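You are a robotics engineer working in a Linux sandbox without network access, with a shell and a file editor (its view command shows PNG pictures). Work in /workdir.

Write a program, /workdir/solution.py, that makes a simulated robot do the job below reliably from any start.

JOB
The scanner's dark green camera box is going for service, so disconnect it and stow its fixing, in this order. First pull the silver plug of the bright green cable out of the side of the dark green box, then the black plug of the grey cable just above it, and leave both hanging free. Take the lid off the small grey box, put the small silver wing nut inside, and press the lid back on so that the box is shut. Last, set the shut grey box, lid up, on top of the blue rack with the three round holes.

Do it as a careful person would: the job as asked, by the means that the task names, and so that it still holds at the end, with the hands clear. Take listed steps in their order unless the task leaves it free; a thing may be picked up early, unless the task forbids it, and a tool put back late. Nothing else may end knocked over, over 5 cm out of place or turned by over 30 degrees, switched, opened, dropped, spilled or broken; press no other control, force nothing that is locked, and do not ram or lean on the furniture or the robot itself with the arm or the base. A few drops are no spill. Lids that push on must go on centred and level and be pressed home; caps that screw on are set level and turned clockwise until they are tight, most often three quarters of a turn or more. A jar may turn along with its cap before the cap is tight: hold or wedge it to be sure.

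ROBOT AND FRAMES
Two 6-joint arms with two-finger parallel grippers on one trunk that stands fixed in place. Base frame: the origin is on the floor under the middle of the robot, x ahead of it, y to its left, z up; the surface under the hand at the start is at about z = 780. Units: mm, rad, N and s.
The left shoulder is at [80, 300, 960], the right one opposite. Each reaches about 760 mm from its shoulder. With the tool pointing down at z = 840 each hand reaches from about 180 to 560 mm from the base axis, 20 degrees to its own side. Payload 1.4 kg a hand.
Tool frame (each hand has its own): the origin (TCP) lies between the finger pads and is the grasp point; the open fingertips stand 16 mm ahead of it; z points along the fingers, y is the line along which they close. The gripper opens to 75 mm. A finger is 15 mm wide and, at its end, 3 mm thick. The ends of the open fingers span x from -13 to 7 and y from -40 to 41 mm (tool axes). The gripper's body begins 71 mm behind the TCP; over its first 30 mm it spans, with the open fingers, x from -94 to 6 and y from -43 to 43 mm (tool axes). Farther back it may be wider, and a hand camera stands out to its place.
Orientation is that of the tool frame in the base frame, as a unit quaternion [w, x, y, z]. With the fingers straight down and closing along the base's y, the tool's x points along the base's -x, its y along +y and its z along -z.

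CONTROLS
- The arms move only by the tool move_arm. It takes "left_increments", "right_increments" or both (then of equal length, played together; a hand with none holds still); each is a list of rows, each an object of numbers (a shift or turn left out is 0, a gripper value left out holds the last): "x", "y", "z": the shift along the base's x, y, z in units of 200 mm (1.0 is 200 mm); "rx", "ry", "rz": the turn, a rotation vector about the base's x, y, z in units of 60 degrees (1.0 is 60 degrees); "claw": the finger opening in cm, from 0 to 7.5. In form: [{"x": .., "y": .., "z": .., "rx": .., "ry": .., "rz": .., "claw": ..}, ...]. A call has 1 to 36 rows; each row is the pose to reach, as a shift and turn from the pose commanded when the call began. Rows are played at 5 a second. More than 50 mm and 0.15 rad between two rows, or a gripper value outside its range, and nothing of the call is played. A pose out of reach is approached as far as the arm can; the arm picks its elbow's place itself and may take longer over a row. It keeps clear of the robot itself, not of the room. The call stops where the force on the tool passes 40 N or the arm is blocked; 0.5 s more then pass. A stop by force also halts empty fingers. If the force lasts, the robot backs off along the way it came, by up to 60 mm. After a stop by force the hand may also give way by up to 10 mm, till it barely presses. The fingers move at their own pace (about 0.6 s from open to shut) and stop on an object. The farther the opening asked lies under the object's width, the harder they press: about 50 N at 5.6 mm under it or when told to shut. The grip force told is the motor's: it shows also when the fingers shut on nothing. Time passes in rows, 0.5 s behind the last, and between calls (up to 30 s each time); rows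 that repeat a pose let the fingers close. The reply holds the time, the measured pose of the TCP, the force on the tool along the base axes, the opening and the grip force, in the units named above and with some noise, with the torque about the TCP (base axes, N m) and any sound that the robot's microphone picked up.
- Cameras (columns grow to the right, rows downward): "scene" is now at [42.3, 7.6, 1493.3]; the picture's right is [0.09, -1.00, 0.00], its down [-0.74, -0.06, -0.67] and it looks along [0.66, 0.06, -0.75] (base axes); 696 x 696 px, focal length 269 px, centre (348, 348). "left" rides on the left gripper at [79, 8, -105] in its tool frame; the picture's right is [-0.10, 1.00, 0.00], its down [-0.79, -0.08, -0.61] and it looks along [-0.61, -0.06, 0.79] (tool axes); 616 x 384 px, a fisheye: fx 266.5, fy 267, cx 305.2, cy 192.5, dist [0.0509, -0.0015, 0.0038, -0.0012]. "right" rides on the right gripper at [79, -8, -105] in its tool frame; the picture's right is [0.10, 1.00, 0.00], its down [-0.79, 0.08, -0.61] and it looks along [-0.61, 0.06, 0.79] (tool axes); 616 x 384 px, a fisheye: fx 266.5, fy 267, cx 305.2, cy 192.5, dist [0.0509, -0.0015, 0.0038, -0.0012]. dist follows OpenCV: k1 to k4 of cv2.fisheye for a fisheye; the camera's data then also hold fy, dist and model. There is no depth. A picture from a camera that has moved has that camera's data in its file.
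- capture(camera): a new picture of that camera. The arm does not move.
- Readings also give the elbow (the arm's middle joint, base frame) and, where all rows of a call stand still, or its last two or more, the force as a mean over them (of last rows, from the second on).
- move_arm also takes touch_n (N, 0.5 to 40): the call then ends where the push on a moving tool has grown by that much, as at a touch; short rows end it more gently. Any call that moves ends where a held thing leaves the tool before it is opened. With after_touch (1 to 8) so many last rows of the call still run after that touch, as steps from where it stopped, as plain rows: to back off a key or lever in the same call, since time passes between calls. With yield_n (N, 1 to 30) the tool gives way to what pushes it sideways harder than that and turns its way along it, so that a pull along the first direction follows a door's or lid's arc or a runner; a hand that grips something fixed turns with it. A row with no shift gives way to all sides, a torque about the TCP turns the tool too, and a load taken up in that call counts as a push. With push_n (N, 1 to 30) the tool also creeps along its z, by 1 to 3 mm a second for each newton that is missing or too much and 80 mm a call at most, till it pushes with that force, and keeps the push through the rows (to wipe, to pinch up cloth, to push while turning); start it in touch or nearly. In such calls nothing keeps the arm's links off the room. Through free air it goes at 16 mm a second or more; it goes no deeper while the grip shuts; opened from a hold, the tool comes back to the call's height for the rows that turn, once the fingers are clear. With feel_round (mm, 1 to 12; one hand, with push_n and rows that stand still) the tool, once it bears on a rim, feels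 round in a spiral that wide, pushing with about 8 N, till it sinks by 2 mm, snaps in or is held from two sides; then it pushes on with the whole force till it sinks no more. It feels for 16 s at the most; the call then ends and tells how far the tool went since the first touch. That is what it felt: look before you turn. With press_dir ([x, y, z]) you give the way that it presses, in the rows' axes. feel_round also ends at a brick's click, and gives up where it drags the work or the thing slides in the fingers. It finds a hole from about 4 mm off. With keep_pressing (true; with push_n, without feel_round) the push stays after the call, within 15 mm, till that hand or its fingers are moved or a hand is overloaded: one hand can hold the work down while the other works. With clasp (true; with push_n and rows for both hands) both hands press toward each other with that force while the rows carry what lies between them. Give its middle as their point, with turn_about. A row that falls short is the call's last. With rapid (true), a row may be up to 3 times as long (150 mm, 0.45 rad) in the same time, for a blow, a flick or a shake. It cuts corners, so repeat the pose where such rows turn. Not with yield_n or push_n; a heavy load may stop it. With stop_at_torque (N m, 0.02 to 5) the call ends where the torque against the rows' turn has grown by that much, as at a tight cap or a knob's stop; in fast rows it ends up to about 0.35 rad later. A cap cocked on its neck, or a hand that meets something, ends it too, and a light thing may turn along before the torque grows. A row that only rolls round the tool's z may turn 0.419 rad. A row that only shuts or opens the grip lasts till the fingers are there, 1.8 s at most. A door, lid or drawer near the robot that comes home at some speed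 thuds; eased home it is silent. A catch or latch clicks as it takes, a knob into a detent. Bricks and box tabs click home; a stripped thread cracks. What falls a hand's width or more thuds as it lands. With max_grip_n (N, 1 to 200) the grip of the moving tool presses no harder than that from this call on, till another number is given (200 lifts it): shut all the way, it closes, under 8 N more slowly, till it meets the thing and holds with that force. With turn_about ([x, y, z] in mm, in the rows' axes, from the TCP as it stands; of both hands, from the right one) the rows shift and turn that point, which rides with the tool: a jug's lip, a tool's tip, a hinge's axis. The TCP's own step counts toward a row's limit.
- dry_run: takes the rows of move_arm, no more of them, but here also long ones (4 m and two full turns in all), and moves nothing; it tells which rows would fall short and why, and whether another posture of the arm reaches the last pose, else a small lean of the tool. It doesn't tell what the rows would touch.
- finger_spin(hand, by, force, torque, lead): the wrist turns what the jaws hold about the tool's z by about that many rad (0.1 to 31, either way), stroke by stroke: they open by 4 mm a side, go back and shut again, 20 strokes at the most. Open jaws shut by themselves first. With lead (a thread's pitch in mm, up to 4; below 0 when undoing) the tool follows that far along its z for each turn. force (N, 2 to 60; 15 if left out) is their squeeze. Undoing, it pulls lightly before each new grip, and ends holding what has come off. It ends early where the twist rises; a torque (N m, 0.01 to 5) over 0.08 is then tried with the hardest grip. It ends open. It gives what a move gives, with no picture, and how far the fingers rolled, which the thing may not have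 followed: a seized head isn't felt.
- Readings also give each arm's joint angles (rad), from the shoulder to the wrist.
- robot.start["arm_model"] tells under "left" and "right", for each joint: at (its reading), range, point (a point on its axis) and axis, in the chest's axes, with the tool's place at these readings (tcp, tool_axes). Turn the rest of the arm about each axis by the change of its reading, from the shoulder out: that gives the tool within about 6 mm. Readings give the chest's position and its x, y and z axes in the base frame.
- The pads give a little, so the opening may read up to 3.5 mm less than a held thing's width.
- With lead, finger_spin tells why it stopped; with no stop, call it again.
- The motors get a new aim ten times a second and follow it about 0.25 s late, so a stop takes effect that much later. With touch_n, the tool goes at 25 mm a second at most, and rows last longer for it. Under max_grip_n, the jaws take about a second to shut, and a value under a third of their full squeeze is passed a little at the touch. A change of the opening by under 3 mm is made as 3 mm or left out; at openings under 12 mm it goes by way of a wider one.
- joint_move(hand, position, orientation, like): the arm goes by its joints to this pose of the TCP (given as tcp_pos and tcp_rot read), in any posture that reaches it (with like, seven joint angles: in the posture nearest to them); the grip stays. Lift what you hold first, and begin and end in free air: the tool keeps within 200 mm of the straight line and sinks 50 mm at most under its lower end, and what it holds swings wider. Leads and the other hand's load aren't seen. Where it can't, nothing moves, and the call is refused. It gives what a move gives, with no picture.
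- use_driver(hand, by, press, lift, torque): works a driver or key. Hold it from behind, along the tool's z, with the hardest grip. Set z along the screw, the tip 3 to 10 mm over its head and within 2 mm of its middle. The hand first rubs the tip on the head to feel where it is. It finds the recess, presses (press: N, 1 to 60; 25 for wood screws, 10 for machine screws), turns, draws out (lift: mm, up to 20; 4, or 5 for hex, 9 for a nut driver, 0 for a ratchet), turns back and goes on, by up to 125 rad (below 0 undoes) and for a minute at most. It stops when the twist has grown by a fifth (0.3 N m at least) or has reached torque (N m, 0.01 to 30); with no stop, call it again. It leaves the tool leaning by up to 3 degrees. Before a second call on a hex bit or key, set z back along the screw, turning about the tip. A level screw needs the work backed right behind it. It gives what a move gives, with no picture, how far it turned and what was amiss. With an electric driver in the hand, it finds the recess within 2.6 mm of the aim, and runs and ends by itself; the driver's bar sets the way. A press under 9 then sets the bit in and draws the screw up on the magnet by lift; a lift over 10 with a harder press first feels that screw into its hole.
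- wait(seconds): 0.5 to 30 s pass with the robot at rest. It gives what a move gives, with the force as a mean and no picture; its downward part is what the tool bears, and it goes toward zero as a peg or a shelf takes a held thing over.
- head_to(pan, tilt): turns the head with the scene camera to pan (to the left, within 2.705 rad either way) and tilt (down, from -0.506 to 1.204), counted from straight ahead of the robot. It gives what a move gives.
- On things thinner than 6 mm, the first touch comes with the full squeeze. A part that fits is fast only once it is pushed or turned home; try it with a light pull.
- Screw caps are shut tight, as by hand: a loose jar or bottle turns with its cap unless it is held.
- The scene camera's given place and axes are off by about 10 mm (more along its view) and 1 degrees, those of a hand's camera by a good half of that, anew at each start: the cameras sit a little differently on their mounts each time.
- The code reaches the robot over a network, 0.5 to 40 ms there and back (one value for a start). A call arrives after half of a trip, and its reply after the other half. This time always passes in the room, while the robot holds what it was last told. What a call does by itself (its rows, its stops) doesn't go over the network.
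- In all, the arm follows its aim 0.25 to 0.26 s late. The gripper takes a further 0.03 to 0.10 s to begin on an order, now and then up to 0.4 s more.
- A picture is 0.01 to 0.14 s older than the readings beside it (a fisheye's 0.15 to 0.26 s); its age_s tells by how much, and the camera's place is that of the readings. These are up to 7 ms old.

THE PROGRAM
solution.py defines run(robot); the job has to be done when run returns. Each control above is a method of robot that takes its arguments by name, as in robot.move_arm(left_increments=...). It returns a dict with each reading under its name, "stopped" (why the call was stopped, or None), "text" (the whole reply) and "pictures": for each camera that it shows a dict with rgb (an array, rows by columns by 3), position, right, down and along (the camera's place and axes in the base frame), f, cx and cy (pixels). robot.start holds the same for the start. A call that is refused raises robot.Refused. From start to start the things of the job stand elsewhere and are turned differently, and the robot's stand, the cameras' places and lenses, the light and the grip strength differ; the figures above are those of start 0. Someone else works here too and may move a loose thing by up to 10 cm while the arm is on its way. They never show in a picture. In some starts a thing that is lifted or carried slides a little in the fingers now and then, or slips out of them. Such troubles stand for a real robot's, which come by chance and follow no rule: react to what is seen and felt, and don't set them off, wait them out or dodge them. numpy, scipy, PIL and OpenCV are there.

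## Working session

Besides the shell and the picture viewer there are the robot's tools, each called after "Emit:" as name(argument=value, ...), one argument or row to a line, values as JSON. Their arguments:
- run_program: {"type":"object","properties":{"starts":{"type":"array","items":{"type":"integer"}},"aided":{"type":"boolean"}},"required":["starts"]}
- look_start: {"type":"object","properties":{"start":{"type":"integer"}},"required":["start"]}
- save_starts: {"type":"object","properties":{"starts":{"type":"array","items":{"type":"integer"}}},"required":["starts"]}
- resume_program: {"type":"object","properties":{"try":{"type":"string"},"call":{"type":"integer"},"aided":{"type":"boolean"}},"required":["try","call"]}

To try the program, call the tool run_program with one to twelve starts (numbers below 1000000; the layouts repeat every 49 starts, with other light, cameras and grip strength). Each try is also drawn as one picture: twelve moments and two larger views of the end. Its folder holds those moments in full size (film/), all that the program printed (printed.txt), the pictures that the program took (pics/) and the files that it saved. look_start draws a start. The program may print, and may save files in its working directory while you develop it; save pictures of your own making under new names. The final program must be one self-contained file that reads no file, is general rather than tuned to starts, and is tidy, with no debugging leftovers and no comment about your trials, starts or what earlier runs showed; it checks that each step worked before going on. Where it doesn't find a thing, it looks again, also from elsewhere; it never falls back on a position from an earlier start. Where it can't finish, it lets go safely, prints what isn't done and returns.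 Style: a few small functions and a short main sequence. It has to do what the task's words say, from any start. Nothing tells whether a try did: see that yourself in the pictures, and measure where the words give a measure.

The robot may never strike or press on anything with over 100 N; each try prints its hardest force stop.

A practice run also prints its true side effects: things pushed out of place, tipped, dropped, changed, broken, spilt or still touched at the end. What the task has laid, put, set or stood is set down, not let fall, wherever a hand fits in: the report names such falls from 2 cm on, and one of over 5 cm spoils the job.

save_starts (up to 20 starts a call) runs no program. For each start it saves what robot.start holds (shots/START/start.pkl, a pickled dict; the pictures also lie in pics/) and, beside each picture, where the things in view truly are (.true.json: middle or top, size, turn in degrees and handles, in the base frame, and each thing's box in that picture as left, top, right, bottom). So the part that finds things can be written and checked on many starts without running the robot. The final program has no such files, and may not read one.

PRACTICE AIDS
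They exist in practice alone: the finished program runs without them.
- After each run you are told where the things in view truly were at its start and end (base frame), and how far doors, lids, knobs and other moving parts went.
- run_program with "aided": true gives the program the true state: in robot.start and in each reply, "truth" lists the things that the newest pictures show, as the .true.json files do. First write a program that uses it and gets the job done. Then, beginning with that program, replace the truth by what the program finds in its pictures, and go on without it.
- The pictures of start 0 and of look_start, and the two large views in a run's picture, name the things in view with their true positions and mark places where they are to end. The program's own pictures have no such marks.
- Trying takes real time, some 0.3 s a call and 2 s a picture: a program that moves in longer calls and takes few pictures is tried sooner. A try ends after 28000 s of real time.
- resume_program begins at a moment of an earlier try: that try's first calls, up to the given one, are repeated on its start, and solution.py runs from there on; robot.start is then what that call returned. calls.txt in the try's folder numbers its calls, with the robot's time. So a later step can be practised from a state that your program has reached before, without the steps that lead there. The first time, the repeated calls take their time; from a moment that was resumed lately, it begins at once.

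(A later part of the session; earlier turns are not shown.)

```bash
cd /workdir; ls; wc -l src/*.py dev/*.py; cat src/a_base.py src/b_arm.py
```

```text
dev
pics
runs
shots
solution.py
src
start0
   77 src/a_base.py
  133 src/b_arm.py
  172 src/c_vision.py
   47 src/d_shapes.py
   28 src/e_hand.py
   40 src/f_table.py
   41 src/g_plugs.py
   59 dev/d.py
   21 dev/e1.py
   12 dev/e10.py
   29 dev/e11.py
   20 dev/e12.py
    8 dev/e13.py
   12 dev/e14.py
   25 dev/e15.py
   17 dev/e16.py
   19 dev/e17.py
   14 dev/e18.py
   15 dev/e19.py
   24 dev/e2.py
   13 dev/e20.py
   13 dev/e21.py
   10 dev/e22.py
   17 dev/e23.py
   22 dev/e24.py
   14 dev/e3.py
   19 dev/e4.py
    7 dev/e5.py
   15 dev/e6.py
   12 dev/e7.py
    9 dev/e8.py
    9 dev/e9.py
   45 dev/fing.py
   31 dev/g1.py
   19 dev/g2.py
   18 dev/g3.py
   13 dev/g4.py
   10 dev/h15.py
   23 dev/id.py
   36 dev/kin.py
   47 dev/lib0.py
   18 dev/mont.py
   47 dev/n1.py
   12 dev/pv.py
    8 dev/r1.py
   20 dev/t1.py
    6 dev/tab.py
  120 dev/vis.py
   29 dev/x.py
 1475 total
"""Unplugs the scanner's camera box, shuts the wing nut in the grey box and sets that on the rack.

Lengths are in mm, forces in N and angles in degrees (joint angles in rad). Poses are 4 x 4
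matrices in the base frame.
"""
import itertools

import cv2
import numpy as np
from numpy.linalg import inv, norm
from scipy.ndimage import map_coordinates
from scipy.optimize import least_squares
from scipy.spatial.transform import Rotation

UP = np.array([0.0, 0.0, 1.0])
TABLE = 780.0


class Failed(Exception):
    """A step did not have its effect."""


# ---------------------------------------------------------------- geometry

def turn(x=0.0, y=0.0, z=0.0):
    return cv2.Rodrigues(np.radians([x, y, z]).astype(float))[0]


def frame(position=(0, 0, 0), rotation=np.eye(3)):
    pose = np.eye(4)
    pose[:3, 3], pose[:3, :3] = position, rotation
    return pose


def place(pose, points):
    return np.asarray(points, float) @ pose[:3, :3].T + pose[:3, 3]


def shifted(pose, shift):
    return frame(shift) @ pose


def unit(vectors):
    return vectors / (norm(vectors, axis=-1, keepdims=True) + 1e-12)


def bearing(vector):
    return np.degrees(np.arctan2(vector[1], vector[0]))


def upright(pose, level):
    return frame([*pose[:2, 3], level], turn(z=bearing(pose[:3, 0])))


def change(start, end):
    """Shift and rotation vector from one pose to another."""
    twist = np.degrees(cv2.Rodrigues(end[:3, :3] @ start[:3, :3].T)[0][:, 0])
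    return end[:3, 3] - start[:3, 3], twist


def pointing(yaw, lean, roll=0.0):
    """Tool orientation: lean 0 points down, lean 90 points level along yaw."""
    return turn(z=yaw) @ turn(y=180 - lean) @ turn(z=roll)


def block(x, y, z, radius=0):
    """Corner points of a block given by its three ranges; its upright edges may be rounded."""
    arc = np.radians(np.arange(0, 91, 22.5))
    return np.array([[x[i] + (1 - 2 * i) * radius * (1 - np.cos(a)), y[j] + (1 - 2 * j) * radius * (1 - np.sin(a)), level]
                     for i, j, a, level in itertools.product((0, 1), (0, 1), arc, z)])


def lattice(*ranges, step=12):
    """Points that fill a block."""
    return np.array(list(itertools.product(*(np.linspace(a, b, int(np.ceil((b - a) / step)) + 1) for a, b in ranges))))


# ---------------------------------------------------------------- arms

class Arm:
    JOINTS = [0, 1, 3, 4, 5, 6]
    FRICTION = np.array([0.003, 0.010, 0.007, 0.006, 0.005, 0.003])   # rad a joint trails its aim
    STIFFNESS = np.array([80, 80, 80, 10, 10, 10]) * 1000.0           # N mm per rad

    def __init__(self, robot, side):
        self.robot, self.side = robot, side
        model, chest = robot.start["arm_model"][side], np.array(robot.start["chest position"])
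        self.rest, self.limits, points, axes = (
            np.array(model[key])[self.JOINTS] for key in ("at", "range", "point", "axis"))
        self.points, self.axes = points + chest, unit(axes)
        self.home = frame(model["tcp"] + chest, Rotation.from_matrix(np.transpose(model["tool_axes"])).as_matrix())
        self.heading, self.sag = np.zeros(6), np.zeros(6)
        self.offset, self.skew = np.eye(4), np.eye(4)
        self.read(robot.start)
        self.aim = self.pose

    def read(self, reply):
        w, x, y, z = reply[self.side + "_tcp_rot"]
        told = frame(reply[self.side + "_tcp_pos"], Rotation.from_quat([x, y, z, w]).as_matrix())
        self.pose = self.offset @ told @ self.skew
        self.angles = np.array(reply[self.side + "_joint angles"])[self.JOINTS]
        self.width = reply[self.side + "_grip_width"]
        self.reply = reply

    def correct(self, truly):
        """Takes in where the tool truly is, so that later readings and aims allow for the difference."""
        offset = frame(truly[:3, 3] - self.pose[:3, 3])
        skew = frame(rotation=self.pose[:3, :3].T @ truly[:3, :3])
        self.offset, self.skew = offset @ self.offset, self.skew @ skew
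        self.pose, self.aim = truly, offset @ self.aim @ skew

    def forward(self, angles):
        """Tool pose and Jacobian at the given joint angles."""
        link, points, axes = self.offset, [], []
        for point, axis, angle in zip(self.points, self.axes, np.degrees(angles - self.rest)):
            points.append(place(link, point))
            axes.append(link[:3, :3] @ axis)
            rotation = turn(*axis * angle)
            link = link @ frame(point - rotation @ point, rotation)
        pose = link @ self.home @ self.skew
        return pose, np.hstack([np.cross(axes, pose[:3, 3] - points), axes]).T

    def solve(self, goal, slack=1.0):
        """Joint angles for a tool pose, or None if it is out of reach by more than the slack."""
        angles, scale = self.rest.copy(), np.repeat([1 / 300, 1], 3)
        angles[0] = np.radians(self.yaw_to(goal[:3, 3])) * self.axes[0, 2]
        for _ in range(25):
            pose, jacobian = self.forward(angles)
            shift, twist = change(pose, goal)
            error, jacobian = np.r_[shift, np.radians(twist)] * scale, jacobian * scale[:, None]
            if norm(error) < 3e-4:
                return angles
            step = np.linalg.solve(jacobian.T @ jacobian + 1e-3 * np.eye(6), jacobian.T @ error)
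            angles = np.clip(angles + step * min(1, 0.5 / abs(step).max()), *(self.limits + [0.02, -0.02]).T)
        return angles if 300 * norm(error) < slack else None

    def outward(self, pose):
        return turn(z=self.yaw_to(pose[:3, 3]))[:, 0]

    def drawn_in(self, pose):
        """The pose, moved toward or away from the shoulder as far as the arm's reach demands."""
        for distance in sorted(range(-300, 150, 15), key=abs):
            if self.solve(shifted(pose, self.outward(pose) * distance)) is not None:
                return shifted(pose, self.outward(pose) * distance)
        raise Failed(f"a pose is out of the {self.side} arm's reach")

    def yaw_to(self, point):
        return bearing(point[:2] - self.points[0, :2])

    def swung(self, yaw):
        """The motion of turning the whole arm about its shoulder."""
        return frame(self.points[0], turn(z=yaw)) @ frame(-self.points[0])

    def toward(self, aim, part):
        """The pose at a part of the way to a new aim, on an arc round the shoulder."""
        swing = self.yaw_to(aim[:3, 3]) - self.yaw_to(self.aim[:3, 3])
        shift, twist = change(self.aim, self.swung(-swing) @ aim)
        return self.swung(swing * part) @ frame(self.aim[:3, 3] + shift * part, turn(*twist * part) @ self.aim[:3, :3])

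    def aim_for(self, goal, force=(0, 0, 0), at=None):
        """The command that brings the tool to a pose against friction and exerts a force there or at a point."""
        angles = self.solve(goal, 12)
        if angles is None:
            raise Failed(f"a pose is out of the {self.side} arm's reach")
        torque = np.zeros(3) if at is None else np.cross(at - goal[:3, 3], force)
        angles = angles + self.forward(angles)[1].T @ np.r_[force, torque] / self.STIFFNESS
        self.heading = np.where(abs(angles - self.angles) > 0.0015, np.sign(angles - self.angles), self.heading)
        return self.forward(angles + self.heading * self.FRICTION + self.sag)[0]

    def move(self, goal, step=40, force=(0, 0, 0)):
        play({self: self.aim_for(goal, force)}, step)

    def reach(self, goal, step=40, within=3.0):
        """Goes to a pose in free air and corrects until the readings agree with it."""
        for _ in range(5):
            self.move(goal, step)
            self.sag = np.clip(self.sag + 0.5 * (self.solve(goal, 12) - self.angles), -0.04, 0.04)
            shift, twist = change(self.pose, goal)
            if max(norm(shift), norm(twist)) < within:
                return

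    def fold(self, yaw):
        """Draws the hand in above the table and turns the arm to a yaw."""
        for angle in (self.yaw_to(self.pose[:3, 3]), yaw):
            self.move(self.swung(angle) @ frame([*self.points[0, :2] + [290, 0], 1000], pointing(0, 30)))

    def grip(self, opening):
        play({self: self.aim}, claw=opening / 10)
        return self.width


def play(aims, step=40, **claw):
    """Moves one or both arms to new aims, by about a step in each row."""
    paces = [change(arm.toward(aim, part), arm.toward(aim, part + 0.1)) for arm, aim in aims.items() for part in (0, 0.9)]
    count = int(10 * max(max(norm(shift) / step, norm(twist) / min(7, step / 2)) for shift, twist in paces)) + 1
    ways = {arm: [arm.toward(aim, row / count) for row in range(1, count + 1)] for arm, aim in aims.items()}
    for first in range(0, count, 36):
        rows = {}
        for arm, way in ways.items():
            steps = [np.concatenate(change(arm.aim, pose)) / np.repeat([200, 60], 3) for pose in way[first:first + 36]]
            rows[arm.side + "_increments"] = [dict(zip(("x", "y", "z", "rx", "ry", "rz"), row.tolist()), **claw) for row in steps]
        reply = arm.robot.move_arm(**rows)
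        if "out of reach" in reply["text"] or "heard" in reply: print("  note", reply["clock"], reply.get("heard"), [k[:22] for k in reply if "out of" in k], claw)
        for arm, way in ways.items():
            arm.read(reply)
            arm.aim = arm.pose if reply["stopped"] else way[:first + 36][-1]
        if reply["stopped"]:
            raise Failed(f"a move was stopped: {reply['stopped']}")
```

```bash
cd /workdir; cat src/c_vision.py src/d_shapes.py
```

```text
# ---------------------------------------------------------------- pictures

class View:
    """A picture with its camera. Pixels covered by the hidden point sets carry no edges."""

    def __init__(self, picture, pose=None, hidden=()):
        axes = np.column_stack([picture[key] for key in ("right", "down", "along")])
        self.pose = frame(picture["position"], Rotation.from_matrix(axes).as_matrix()) if pose is None else pose
        self.focal = np.array([picture["f"], picture.get("fy", picture["f"])])
        self.centre = np.array([picture["cx"], picture["cy"]])
        self.angles = np.linspace(0, 1.5, 1500)
        self.radii = (self.angles * np.polyval([*picture["dist"][::-1], 1], self.angles ** 2)
                      if "dist" in picture else np.tan(self.angles))
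        self.rgb = np.asarray(picture["rgb"], np.float32)
        blank = np.where(filled(self.rgb.shape[:2], map(self.project, hidden), 2), np.nan, 0)
        smooth = cv2.GaussianBlur(self.rgb, (0, 0), 0.8) + 5
        grey = smooth.mean(2)
        cast = np.median((smooth / grey[..., None])[grey > np.median(grey)], 0)
        red, green, blue = (smooth / cast).transpose(2, 0, 1)
        self.channels = {"tone": grey / (np.median(grey) + 15) + blank,
                         "green": 3 * (green - red) / (green + red) + blank}
        self.colours = {"green": (green > 1.15 * red) & (blue < 1.25 * green),
                        "blue": (green > 1.3 * red) & (blue > 1.3 * green) & (blue - green < 3.5 * (green - red)),
                        "red": red > 1.5 * green}

    def project(self, points):
        local = place(inv(self.pose), points)
        aside = np.hypot(local[..., 0], local[..., 1]) + 1e-9
        radius = np.interp(np.arctan2(aside, local[..., 2]), self.angles, self.radii)
        return local[..., :2] * (radius / aside)[..., None] * self.focal + self.centre

    def rays(self, pixels):
        flat = (np.asarray(pixels, float) - self.centre) / self.focal
        angle = np.interp(norm(flat, axis=-1, keepdims=True), self.radii, self.angles)
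        return np.concatenate([unit(flat) * np.sin(angle), np.cos(angle)], -1) @ self.pose[:3, :3].T

    def hit(self, pixels, level):
        """Where the rays of the pixels meet a level plane."""
        rays, eye = self.rays(pixels), self.pose[:3, 3]
        return eye + rays * (level - eye[2]) / rays[..., 2:]

    def drawn(self, edges):
        """Pixels and inward normals of edge pieces."""
        ends = self.project(edges)
        along = unit(ends[..., 1, :] - ends[..., 0, :])
        return ends[..., 0, :], along[..., ::-1] * [1, -1]

    def contrast(self, channel, pixels, across):
        return sample(self.channels[channel], pixels + across) - sample(self.channels[channel], pixels - across)


def sample(image, pixels):
    return map_coordinates(image, [pixels[..., 1], pixels[..., 0]], order=1, cval=np.nan)


def filled(size, pixel_sets, margin=0):
    """Mask of the convex hulls of some sets of pixels."""
    mask = np.zeros(size, np.uint8)
    for pixels in pixel_sets:
        cv2.fillConvexPoly(mask, cv2.convexHull(np.round(pixels).astype(np.int32)), 1)
    return cv2.dilate(mask, np.ones((2 * margin + 1,) * 2)) > 0


def blobs(mask, least):
    """Pixels of each patch of the mask with at least so many, largest first."""
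    _, labels, stats, _ = cv2.connectedComponentsWithStats(np.uint8(mask))
    return [np.argwhere(labels == label)[:, ::-1] for label in 1 + np.argsort(-stats[1:, 4]) if stats[label, 4] >= least]


def pieces(corners, spacing):
    """Short edge pieces spread evenly along a chain of corners."""
    length = np.r_[0, np.cumsum(norm(np.diff(corners, axis=0), axis=1))]
    marks = np.arange(spacing / 2, length[-1] - 0.1, spacing)[:, None] + [0, 0.1]
    return np.stack([np.interp(marks, length, column) for column in np.transpose(corners)], -1)


class Shape:
    """Convex parts, front ones first, each brighter (1), darker (-1) or either (0) than what is around it."""

    def __init__(self, channel, spacing, *parts):
        self.channel, self.spacing, self.parts = channel, spacing, parts

    def edges(self, eye):
        side = unit(np.cross(eye, [0.3, 0.9, 0.1]))
        axes = np.column_stack([side, np.cross(side, unit(eye)), -unit(eye)])

        def flat(points):
            local = (points - eye) @ axes
            return np.float32(local[:, :2] / local[:, 2:] * 100)

        edges, signs, fronts = [], [], []
        for points, sign in self.parts:
            rim = points[cv2.convexHull(flat(points), clockwise=True, returnPoints=False)[:, 0]]
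            part = pieces(np.vstack([rim, rim[:1]]), self.spacing)
            for piece, spot in zip(part, flat(part[:, 0]).tolist()):
                if all(cv2.pointPolygonTest(front, spot, True) < -0.5 for front in fronts):
                    edges.append(piece)
                    signs.append(sign)
            fronts.append(flat(rim))
        return np.array(edges), np.array(signs)


class Outline:
    """Open chains of corners with the dark side on their left."""
    channel = "tone"

    def __init__(self, chains):
        self.pieces = np.concatenate([pieces(chain, 2) for chain in chains])

    def edges(self, eye):
        return self.pieces, np.ones(len(self.pieces))


def nudged(pose, offset):
    return pose @ frame(offset[:3], turn(*offset[3:]))


def signed(contrast, signs):
    return np.nan_to_num(np.where(signs, contrast * signs, abs(contrast)))


def search(view, shape, guess, spread, random):
    """Offset from the guess at which the shape's outline has most contrast, by narrowing random search."""
    offsets, leader = random.normal(size=(1200, 6)) * spread, np.zeros(6)
    for width in (6, 5, 4, 3, 3, 2, 2, 1.5, 1.5):
        edges, signs = shape.edges(place(inv(nudged(guess, leader)), view.pose[:3, 3]))
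        rotations = Rotation.from_rotvec(offsets[:, 3:], degrees=True).as_matrix()
        moved = edges[::2] @ rotations.transpose(0, 2, 1)[:, None] + offsets[:, None, None, :3]
        pixels, inward = view.drawn(place(guess, moved))
        contrast = signed(view.contrast(shape.channel, pixels, inward * width), signs[::2])
        score = np.tanh(contrast / 0.15).mean(1) - 0.002 * ((offsets / spread) ** 2).sum(1)
        elite = offsets[np.argsort(-score)[:30]]
        leader = elite[0]
        offsets = np.vstack([elite, np.repeat(elite[:15], 20, 0) + random.multivariate_normal(
            np.zeros(6), np.cov(elite.T) / 3, 300)])
    return leader


def refine(view, shape, guess, spread, offset):
    """Draws a shape's outline onto the edges next to it."""
    for span in (4, 3, 2):
        edges, signs = shape.edges(place(inv(nudged(guess, offset)), view.pose[:3, 3]))
        pixels, inward = view.drawn(place(nudged(guess, offset), edges))
        steps = np.arange(-span, span + 0.1, 0.25)[:, None]
        raw = view.contrast(shape.channel, pixels + steps[..., None] * inward, inward)
        contrast = signed(raw, signs)
        peaks = contrast[1:-1] * (contrast[1:-1] >= np.maximum(contrast[2:], contrast[:-2]))
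        nearest = np.argmax(peaks * np.exp(-0.5 * (steps[1:-1] / span) ** 2), 0)
        weight = np.clip(peaks[nearest, np.arange(len(edges))] / 0.04 - 0.5, 0, 1)
        targets = pixels + steps[1:-1][nearest] * inward

        def misses(offset):
            return ((view.project(place(nudged(guess, offset), edges[:, 0])) - targets) * inward).sum(1)

        offset = least_squares(lambda x: np.r_[weight * np.arctan(misses(x) * 3 / span), x / spread],
                               offset, x_scale=spread, max_nfev=15).x
    matched = (abs(misses(offset)) < 1) & (weight > 0)
    return nudged(guess, offset), matched.sum() / max(np.isfinite(raw).all(0).sum(), len(edges) / 2)


def fit(view, shape, guess, spread):
    """Pose of a shape near a guess, and the share of its visible outline that lies on edges."""
    spread, random, fits = np.array(spread, float), np.random.default_rng(0), []
    while len(fits) < 4 and not any(quality > 0.8 for _, quality in fits):
        fits.append(refine(view, shape, guess, spread, search(view, shape, guess, spread, random)))
    return best(fits)


def best(fits):
    return max(fits, key=lambda found: found[1], default=(None, 0.0))


# ---------------------------------------------------------------- what the things look like

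def slab(x, y, z, radius=0):
    """A part of the scanner's head, which is tipped back on its stand."""
    return block(x, z, y, radius)[:, [0, 2, 1]] @ HEAD_TIP.T


def disc(x, radius, level):
    return block((x - radius, x + radius), (-radius, radius), level, radius)


# The scanner's frame sits in the silver plug, with x into the socket and z up.
HEAD_TIP = turn(y=1) @ turn(x=-11)
SCANNER = Shape("green", 6,
                (slab((58, 138), (-36.5, -36.5), (-67, 103), 7), -1),
                (np.vstack([slab((39, 233), (-31.5, 34), (-91, 126), 13), slab((44, 228), (-36.5, 34), (-86, 121), 8),
                            slab((263, 263), (-31.5, 34), (-51, 86))]), 1))
# Where each plug is gripped, and the way from there to where its short cable lets it hang.
PLUGS = {"silver": (HEAD_TIP @ [-2, 0, 0], [-16, 20, -35]), "black": (HEAD_TIP @ [4, 0, 43], [-22, 20, -12])}

# The frames of the box and of its lid sit in the middle of the rim, with x along the handle.
PLATE = block((-57, 57), (-39.5, 39.5), (0.5, 3))
WALLS = block((-55, 55), (-37.5, 37.5), (-44.5, 0), 6)
LID = Shape("tone", 3, (PLATE, 1))
SHUT_BOX = Shape("tone", 3, (PLATE, 1), (WALLS, 0))
OPEN_BOX = Shape("tone", 3, (block((-52.5, 52.5), (-35, 35), (0, 0), 4), -1), (block((-55, 55), (-37.5, 37.5), (0, 0), 6), 1), (WALLS, 0))

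RIM = TABLE + 45

# The rack's frame sits in the middle of its top plate; the webs between the holes can bear the box.
RACK = Shape("green", 6, *((disc(x, 54, (0, 0)), -1) for x in (-122, 0, 122)), (block((-190, 190), (-66, 66), (-2, 0)), 1))
RACK_TOP, WEBS = TABLE + 43, (-61, 61)

# The room that each thing takes up.
BULK = {"box": np.vstack([lattice((-57, 57), (-40, 40), (-45, 3)), lattice((-25, 25), (-6, 6), (20, 20))]),
        "open box": np.array([point for point in lattice((-53, 53), (-36, 36), (-45, 0), step=5) if abs(point[:2] / [53, 36]).max() == 1]),
        "lid": np.vstack([lattice((-57, 57), (-40, 40), (3, 3)), lattice((-25, 25), (-6, 6), (20, 20))]),
        "nut": lattice((-19, 19), (-6, 6), (0, 19)),
        "rack": np.vstack([lattice((-190, 190), (-66, 66), (-43, 0)), *(lattice((x, x + 8), (-45, 45), (0, 57)) for x in (-190, 182))])}

# Outlines of the left hand's open fingers as its camera sees them, in the tool frame.
FINGERS = (np.array([[7.1, -61.7, -61.1], [7.8, -61, -55.2], [7.6, -55.9, -42.6], [7.6, -44.3, -15], [7.3, -39.2, 12.3],
                     [7.7, -36.6, 11.9], [2.6, -37.1, 13.3], [-4, -36.9, 12.6], [-18.8, -37.2, -4], [-40.5, -38.7, -28.6]]),
           np.array([[-46.3, 39.3, -32.5], [-18.4, 37.3, -1.2], [-4.8, 37.2, 13.4], [4.7, 37.4, 15], [7.7, 37.9, 11.9],
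                     [7.5, 39.3, 11.9], [6.9, 45, -14.9], [6.6, 60.1, -52.8], [6.8, 60.1, -68.3]]))
```

```bash
cd /workdir; cat src/e_hand.py src/f_table.py src/g_plugs.py
```

```text
# ---------------------------------------------------------------- hands

class Hand(Arm):
    """An arm with its camera, whose place on the gripper is found from the open fingers in its picture."""

    def __init__(self, robot, side):
        super().__init__(robot, side)
        self.fingers = FINGERS if side == "left" else [finger[::-1] * [1, -1, 1] for finger in FINGERS]
        picture = robot.start["pictures"][side]
        self.mount = inv(self.pose) @ View(picture).pose
        self.camera, self.certainty = self.mount, 0.0
        self.calibrate(picture)

    def calibrate(self, picture):
        fingers, certainty = fit(View(picture, self.mount), Outline(self.fingers), np.eye(4), (5, 5, 5, 0.5, 0.5, 0.5))
        if certainty > self.certainty:
            self.camera, self.certainty = inv(fingers) @ self.mount, certainty

    def look(self, *held):
        """A picture in which the fingers and the held point sets (tool frame) are blanked."""
        self.read(self.robot.wait(seconds=0.5))
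        fingers = [finger - [0, np.sign(finger[0, 1]) * (75 - self.width) / 2, 0] for finger in self.fingers]
        picture = self.robot.capture(camera=self.side)["pictures"][self.side]
        if self.width > 74.5 and self.certainty < 0.9:
            self.calibrate(picture)
        return View(picture, self.pose @ self.camera, [place(self.pose, points) for points in (*fingers, *held)])


# ---------------------------------------------------------------- the table

class Surface:
    """The table in a view: where it is bare, its outline, and each pixel's tone against the table's."""

    def __init__(self, view, seeds):
        tone = np.log(np.nan_to_num(view.channels["tone"], nan=1e-3)).astype(np.float32)
        even = cv2.morphologyEx(tone, cv2.MORPH_GRADIENT, np.ones((3, 3))) < 0.1
        even &= ~view.colours["blue"] & ~view.colours["red"] & np.isfinite(view.channels["tone"])
        labels = cv2.connectedComponents(cv2.erode(np.uint8(even), np.ones((3, 3))), connectivity=4)[1]
        votes = np.bincount(map_coordinates(labels, view.project(seeds).T[::-1], order=0), minlength=2)
        self.view, self.bare = view, labels == 1 + np.argmax(votes[1:])
        self.whole = filled(self.bare.shape, [np.argwhere(self.bare)[:, ::-1]])
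        self.tone = tone - cv2.blur(tone * self.bare, (91, 91)) / (cv2.blur(np.float32(self.bare), (91, 91)) + 1e-6)

    def locate(self, shape, level):
        """Pose of the rack, the box or the lid standing at its level, or None."""
        mask = self.view.colours["blue"] if shape is RACK else self.whole & (self.tone > 0.22) & ~self.view.colours["red"]
        length, fits = np.ptp(shape.parts[-1][0][:, 0]), []
        for patch in blobs(cv2.morphologyEx(np.uint8(mask), cv2.MORPH_CLOSE, np.ones((3, 3))), 100):
            guess, size = footprint(self.view.hit(patch, level))
            if 0.5 * length < size < 2.5 * length:
                fits += [fit(self.view, shape, nudged(guess, [0, 0, 0, 0, 0, angle]), (size / 10, size / 10, 1, 0.5, 0.5, 10))
                         for angle in ((0,) if shape is RACK else (0, 90))]
        pose, quality = best(fits)
        return upright(pose, level) if quality > 0.55 else None

    def specks(self):
        """Poses of the patches that are as small as the nut and have dark in them, darkest first."""
        patches = sorted(blobs(self.whole & ~self.bare, 20), key=lambda patch: sample(self.tone, patch).min())
        prints = [footprint(self.view.hit(patch, TABLE + 8)) for patch in patches if sample(self.tone, patch).min() < -0.15]
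        return [upright(pose, TABLE) for pose, size in prints if 20 < size < 80]


def footprint(points):
    """Pose and length of the least rectangle round level points."""
    middle, sides, angle = cv2.minAreaRect(np.float32(points[:, :2]))
    return frame([*middle, points[0, 2]], turn(z=angle + 90 * (sides[1] > sides[0]))), max(sides)


# ---------------------------------------------------------------- the plugs

def find_scanner(view):
    for patch in blobs(view.colours["green"], 1500):
        ray = view.rays(patch.mean(0))
        distance = np.sqrt(27000 / len(patch)) * view.focal[0] / (ray @ view.pose[:3, 2]) ** 1.5
        middles = [frame(view.pose[:3, 3] + ray * distance, turn(z=bearing(ray) - angle)) for angle in (20, 45, 70)]
        pose, quality = max((fit(view, SCANNER, middle @ frame([-125, 5, -35]), (20, 20, 15, 0.5, 0.5, 8))
                             for middle in middles), key=lambda found: found[1])
        if quality > 0.55:
            return pose
    return None


def unplug(hand, scanner, name):
    spot, slack = PLUGS[name]
    grasps = [frame(spot, turn(x=tip) @ pointing(48, 90, -90)) for tip in (-11, 0, 12)]
    grasp = next((grasp for grasp in grasps if hand.solve(scanner @ grasp @ frame([0, 0, 25])) is not None), grasps[-1])
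    for attempt in range(3):
        for standoff, spread in (([-10, -125, 0], 12), ([-32, -36, 7], 5)):
            hand.reach(scanner @ shifted(grasp, standoff))
            old = scanner
            scanner, quality = fit(hand.look(), SCANNER, scanner, (spread,) * 3 + (spread / 4,) * 3)
            print(name, *change(old, scanner), quality)
        hand.grip(38)
        hand.reach(scanner @ grasp, 10)
        w0 = hand.grip(0)
        start, out = hand.pose, -scanner[:3, 0]
        for pull in range(0, 25, 3):
            hand.move(shifted(start, out * 18), 4, out * pull)
            if change(start, hand.pose)[0] @ out > 12:
                break
        print(w0, pull, hand.width)
        held = hand.width > 10
        hand.move(shifted(start, scanner[:3, :3] @ slack), 10)
        hand.grip(38)
        hand.move(hand.pose @ frame([0, 0, -60]), 15)
        if held:
            return scanner
```

```bash
cd /workdir; for f in x h15 e19 e21 e22 e23 e24; do echo "#### $f"; cat dev/$f.py; done
```

```text
#### x
import pickle
LOG=[]
np.set_printoptions(precision=1,suppress=True,linewidth=200)
def snap(robot,cam,tag='',arm=None):
    r=dict(robot.capture(camera=cam))
    if arm is not None: r['pose']=arm.pose; r['width']=arm.width
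    LOG.append((tag,r)); pickle.dump(LOG,open('log.pkl','wb')); return r
def truth(r,name,near=None):
    c=[x for x in r['truth'] if x['name']==name]
    if near is not None: c.sort(key=lambda x:norm(np.array(x['centre'])[:2]-near[:2]))
    return c[0] if c else None
def tpose(t,dyaw=0): return frame(t['centre'],turn(z=t['yaw']+dyaw))
def show(r,*names):
    print('    ',' | '.join(f"{t['name']} {t['centre']} {t.get('yaw')} {t.get('tilt')}" for t in r['truth'] if t['name'] in names and (t['centre'][1]<200 or 'plug' in t['name'])))
def pr(T): return f"{T[:3,3]} {Rotation.from_matrix(T[:3,:3]).as_euler('xyz',degrees=True)}"
def dump(view,*items,name=[0],text=''):
    im=cv2.resize((255*(view.rgb/255)**.7).astype(np.uint8),None,fx=2,fy=2,interpolation=cv2.INTER_CUBIC)
    for (sh,T),c in zip(items,((255,0,0),(0,255,0),(255,255,0))):
        for u in (view.project(place(T,sh.edges(place(inv(T),view.pose[:3,3]))[0][:,0]))+.5)*2-.5:
            if np.abs(u).max()<1e4: cv2.circle(im,(int(round(u[0])),int(round(u[1]))),1,c,-1)
    name[0]+=1; cv2.imwrite(f'd{name[0]:02d}{text}.jpg',im[...,::-1])
def restore(robot,path):
    d=pickle.load(open('/workdir/runs/'+path+'/state.pkl','rb')); out=[]
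    for x in d:
        if isinstance(x,dict) and 'side' in x:
            h=Hand.__new__(Hand); h.__dict__.update(x); h.robot=robot; out.append(h)
        else: out.append(x)
    return out
def store(*xs): pickle.dump([{k:v for k,v in h.__dict__.items() if k not in('robot','reply')} if isinstance(h,Hand) else h for h in xs],open('state.pkl','wb'))
#### h15
def upright(p,z): return frame([*p[:2,3],z],turn(z=bearing(p[:3,0])))
def handle(yaw,lean): return frame([0,0,13],pointing(yaw,lean))@frame([0,0,-11])
def see(h,shape,g,sp):
    v=h.look(); T,q=fit(v,shape,g,sp); print('see',h.side,*change(g,T),round(q,2),round(h.certainty,2)); dump(v,(shape,T)); return T
def tips(x,y,psi): return frame([-55+x,y,-30],pointing(psi,67))@frame([0,0,-15])
def wr(h,goal,F,at,M=np.zeros(3)):
    ang=h.solve(goal); w=np.r_[F,M+np.cross(at-goal[:3,3],F)]
    d=h.forward(ang)[1].T@w/h.STIFFNESS
    return h.forward(ang+d+np.tanh(d/.003)*h.FRICTION+h.sag)[0]
N=('parts box','parts box lid')
#### e19
def run(robot):
    B,A=[Hand(robot,s) for s in('left','right')]
    box=upright(tpose(truth(robot.start,'parts box',np.array([460,-200]))),825)
    for h in (A,B): h.fold(0)
    g=handle(90,20)
    for up,sp in ((60,(10,10,8,3,3,3)),(30,(3,3,3,1,1,1))):
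        A.reach(shifted(box@g,UP*up)); T=see(A,SHUT_BOX,box,sp); A.correct(box@inv(T)@A.pose)
    A.reach(box@g,10); print(A.grip(0))
    A.move(shifted(A.pose,UP*30),15); held=inv(A.pose)@see(A,SHUT_BOX,A.pose@inv(g),(2,2,2,2,2,2))
    box=frame([425,10,837],turn(z=-42))
    A.reach(box@inv(held),20)
    for x,z,sp in ((-60,50,(10,10,8,3,3,3)),(-25,15,(3,3,3,1,1,1))):
        B.reach(box@frame([-55+x,0,-38+z],pointing(0,45,90))@frame([0,0,-15]),25); box=A.pose@held; T=see(B,SHUT_BOX,box,sp); B.correct(box@inv(T)@B.pose)
    B.grip(0); show(snap(robot,'left'),*N)
    store(A,B,held)
#### e21
def run(robot):
    A,B,held=restore(robot,'025_start0')
    a=A.pose; box=a@held; R=box[:3,:3]
    def at(x): return box@frame([-55+x,Y,Zc],pointing(0,55,90))@frame([0,0,-15])
    B.move(shifted(at(-45),UP*20),10); B.grip(0); B.reach(at(-8),10); b=at(-2); B.move(b,4); p=place(b,[0,0,15])
    for k in [(4,0,-1),(11,0,-3)]+[(11,0,-j/4) for j in range(16,34)]:
        f=R@k
        play({A:wr(A,a,-f,p),B:wr(B,b,f,p)},5)
        print(k,*[x@R for x in change(a,A.pose)+change(b,B.pose)],A.width,*[norm(change(h.pose,h.aim),axis=1) for h in (A,B)])
        if 'heard' in A.reply: break
    show(snap(robot,'left'),*N); snap(robot,'right'); store(A,B,held,box)
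Y=0; Zc=-22

#### e22
def run(robot):
    A,B,held,box=restore(robot,'031_start0'); box=upright(box,825)
    play({A:A.aim_for(shifted(box,UP*40)@inv(held)),B:B.aim_for(B.pose@frame([0,0,-60]))},10)
    B.move(B.pose@frame([0,0,-40]));B.grip(75); snap(robot,'left')
    for up,sp in ((70,(12,12,6,2,2,5)),(30,(3,3,3,1,1,1)),(12,(2,2,2,1,1,1))):
        A.reach(shifted(box,UP*up)@inv(held),15); v=A.look(place(held,PLATE)); T,q=fit(v,OPEN_BOX,box,sp); 
        v2=A.look(); L,ql=fit(v2,LID,A.pose@held,(2,2,2,2,2,2)); dump(v,(OPEN_BOX,T),(LID,L))
        print(up,pr(T),q,*change(A.pose@held,L),ql); box=T
    show(snap(robot,'right'),*N)
    store(A,B,held,box)
#### e23
def rel(r):
    b,l=truth(r,'parts box',np.array([430,0])),truth(r,'parts box lid',np.array([430,0]))
    if b and l: return f"{turn(z=-b['yaw'])@(np.array(l['centre'])-b['centre'])} dyaw {l['yaw']-b['yaw']} tilt {l['tilt']} {b['tilt']} box {b['centre']}"
def run(robot):
    A,B,held,box=restore(robot,'032_start0'); box=frame([427.9,4.2,824.7],turn(z=-40.4))
    for off in OFFS:
        A.reach(shifted(box,UP*35)@inv(held),15); box,q=fit(A.look(place(held,PLATE)),OPEN_BOX,box,(4,4,2,1,1,2))
        goal=nudged(box,np.array(off))@inv(held); A.reach(shifted(goal,UP*14),8,2)
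        for f in (2,6,10,14,18,22):
            play({A:wr(A,goal,-UP*f,box[:3,3])},6); print(off,f,*change(goal,A.pose))
            if 'heard' in A.reply: break
        done='heard' in A.reply
        print(rel(snap(robot,'right')))
        A.move(goal,8)
        if done: break
    A.move(shifted(goal,UP*20),8); print(rel(snap(robot,'right')))
OFFS=[(0,9,0,0,0,0),(8,0,0,0,0,0),(0,6,0,0,0,0),(5,0,0,0,0,0),(0,3,0,0,0,0),(0,0,0,0,0,0)]
#### e24
def run(robot):
    H=[Hand(robot,s) for s in('left','right')]
    S=find_scanner(View(robot.start['pictures']['scene'])); ahead=bearing(S[:3,0])+30
    for h,s in zip(H,(1,-1)): h.fold(ahead+s*85)
    robot.head_to(pan=float(np.radians(ahead)),tilt=.85); robot.wait(seconds=.5); r=snap(robot,'scene','survey'); r['scanner']=S
    b=min([t for t in r['truth'] if t['name']=='parts box'],key=lambda t:t['centre']@turn(z=ahead)[:,1]); box=upright(tpose(b),825)
    def rec(h,tag):
        h.read(robot.wait(seconds=.5)); r=snap(robot,h.side,tag,h); r['angles']=h.angles
        if h.certainty<.9: h.calibrate(r['pictures'][h.side])
        return r
    h=min(H,key=lambda h:norm(h.points[0]-box[:3,3])); h.fold(h.yaw_to(box[:3,3])); nut=truth(r,'wing nut')
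    yaw=min((90,-90),key=lambda y:abs((bearing(box[:3,0])+y-ahead+180)%360-180))
    for lean,up,back in ((20,110,0),(20,45,0),(40,30,40),(60,30,50),(20,110,0)):
        try: h.reach(shifted(box@handle(yaw,lean)@frame([0,0,-back]),UP*up)); r=rec(h,'box'); nut=truth(r,'wing nut') or nut
        except Failed as e: print(e)
    n=np.array(nut['centre']); g=min(H,key=lambda h:norm(h.points[0]-n))
    if g is not h: h.fold(ahead+(85 if h.side=='left' else -85))
    g.fold(g.yaw_to(n))
    for lean,z,dy in ((25,910,0),(25,850,20),(30,825,0)):
        try: g.reach(frame([*n[:2],z],pointing(g.yaw_to(n)+dy,lean+10*(norm(n-g.points[0])>580)))); rec(g,'nut')
        except Failed as e: print(e)
    pickle.dump(LOG,open('log.pkl','wb')); store(*H)
```

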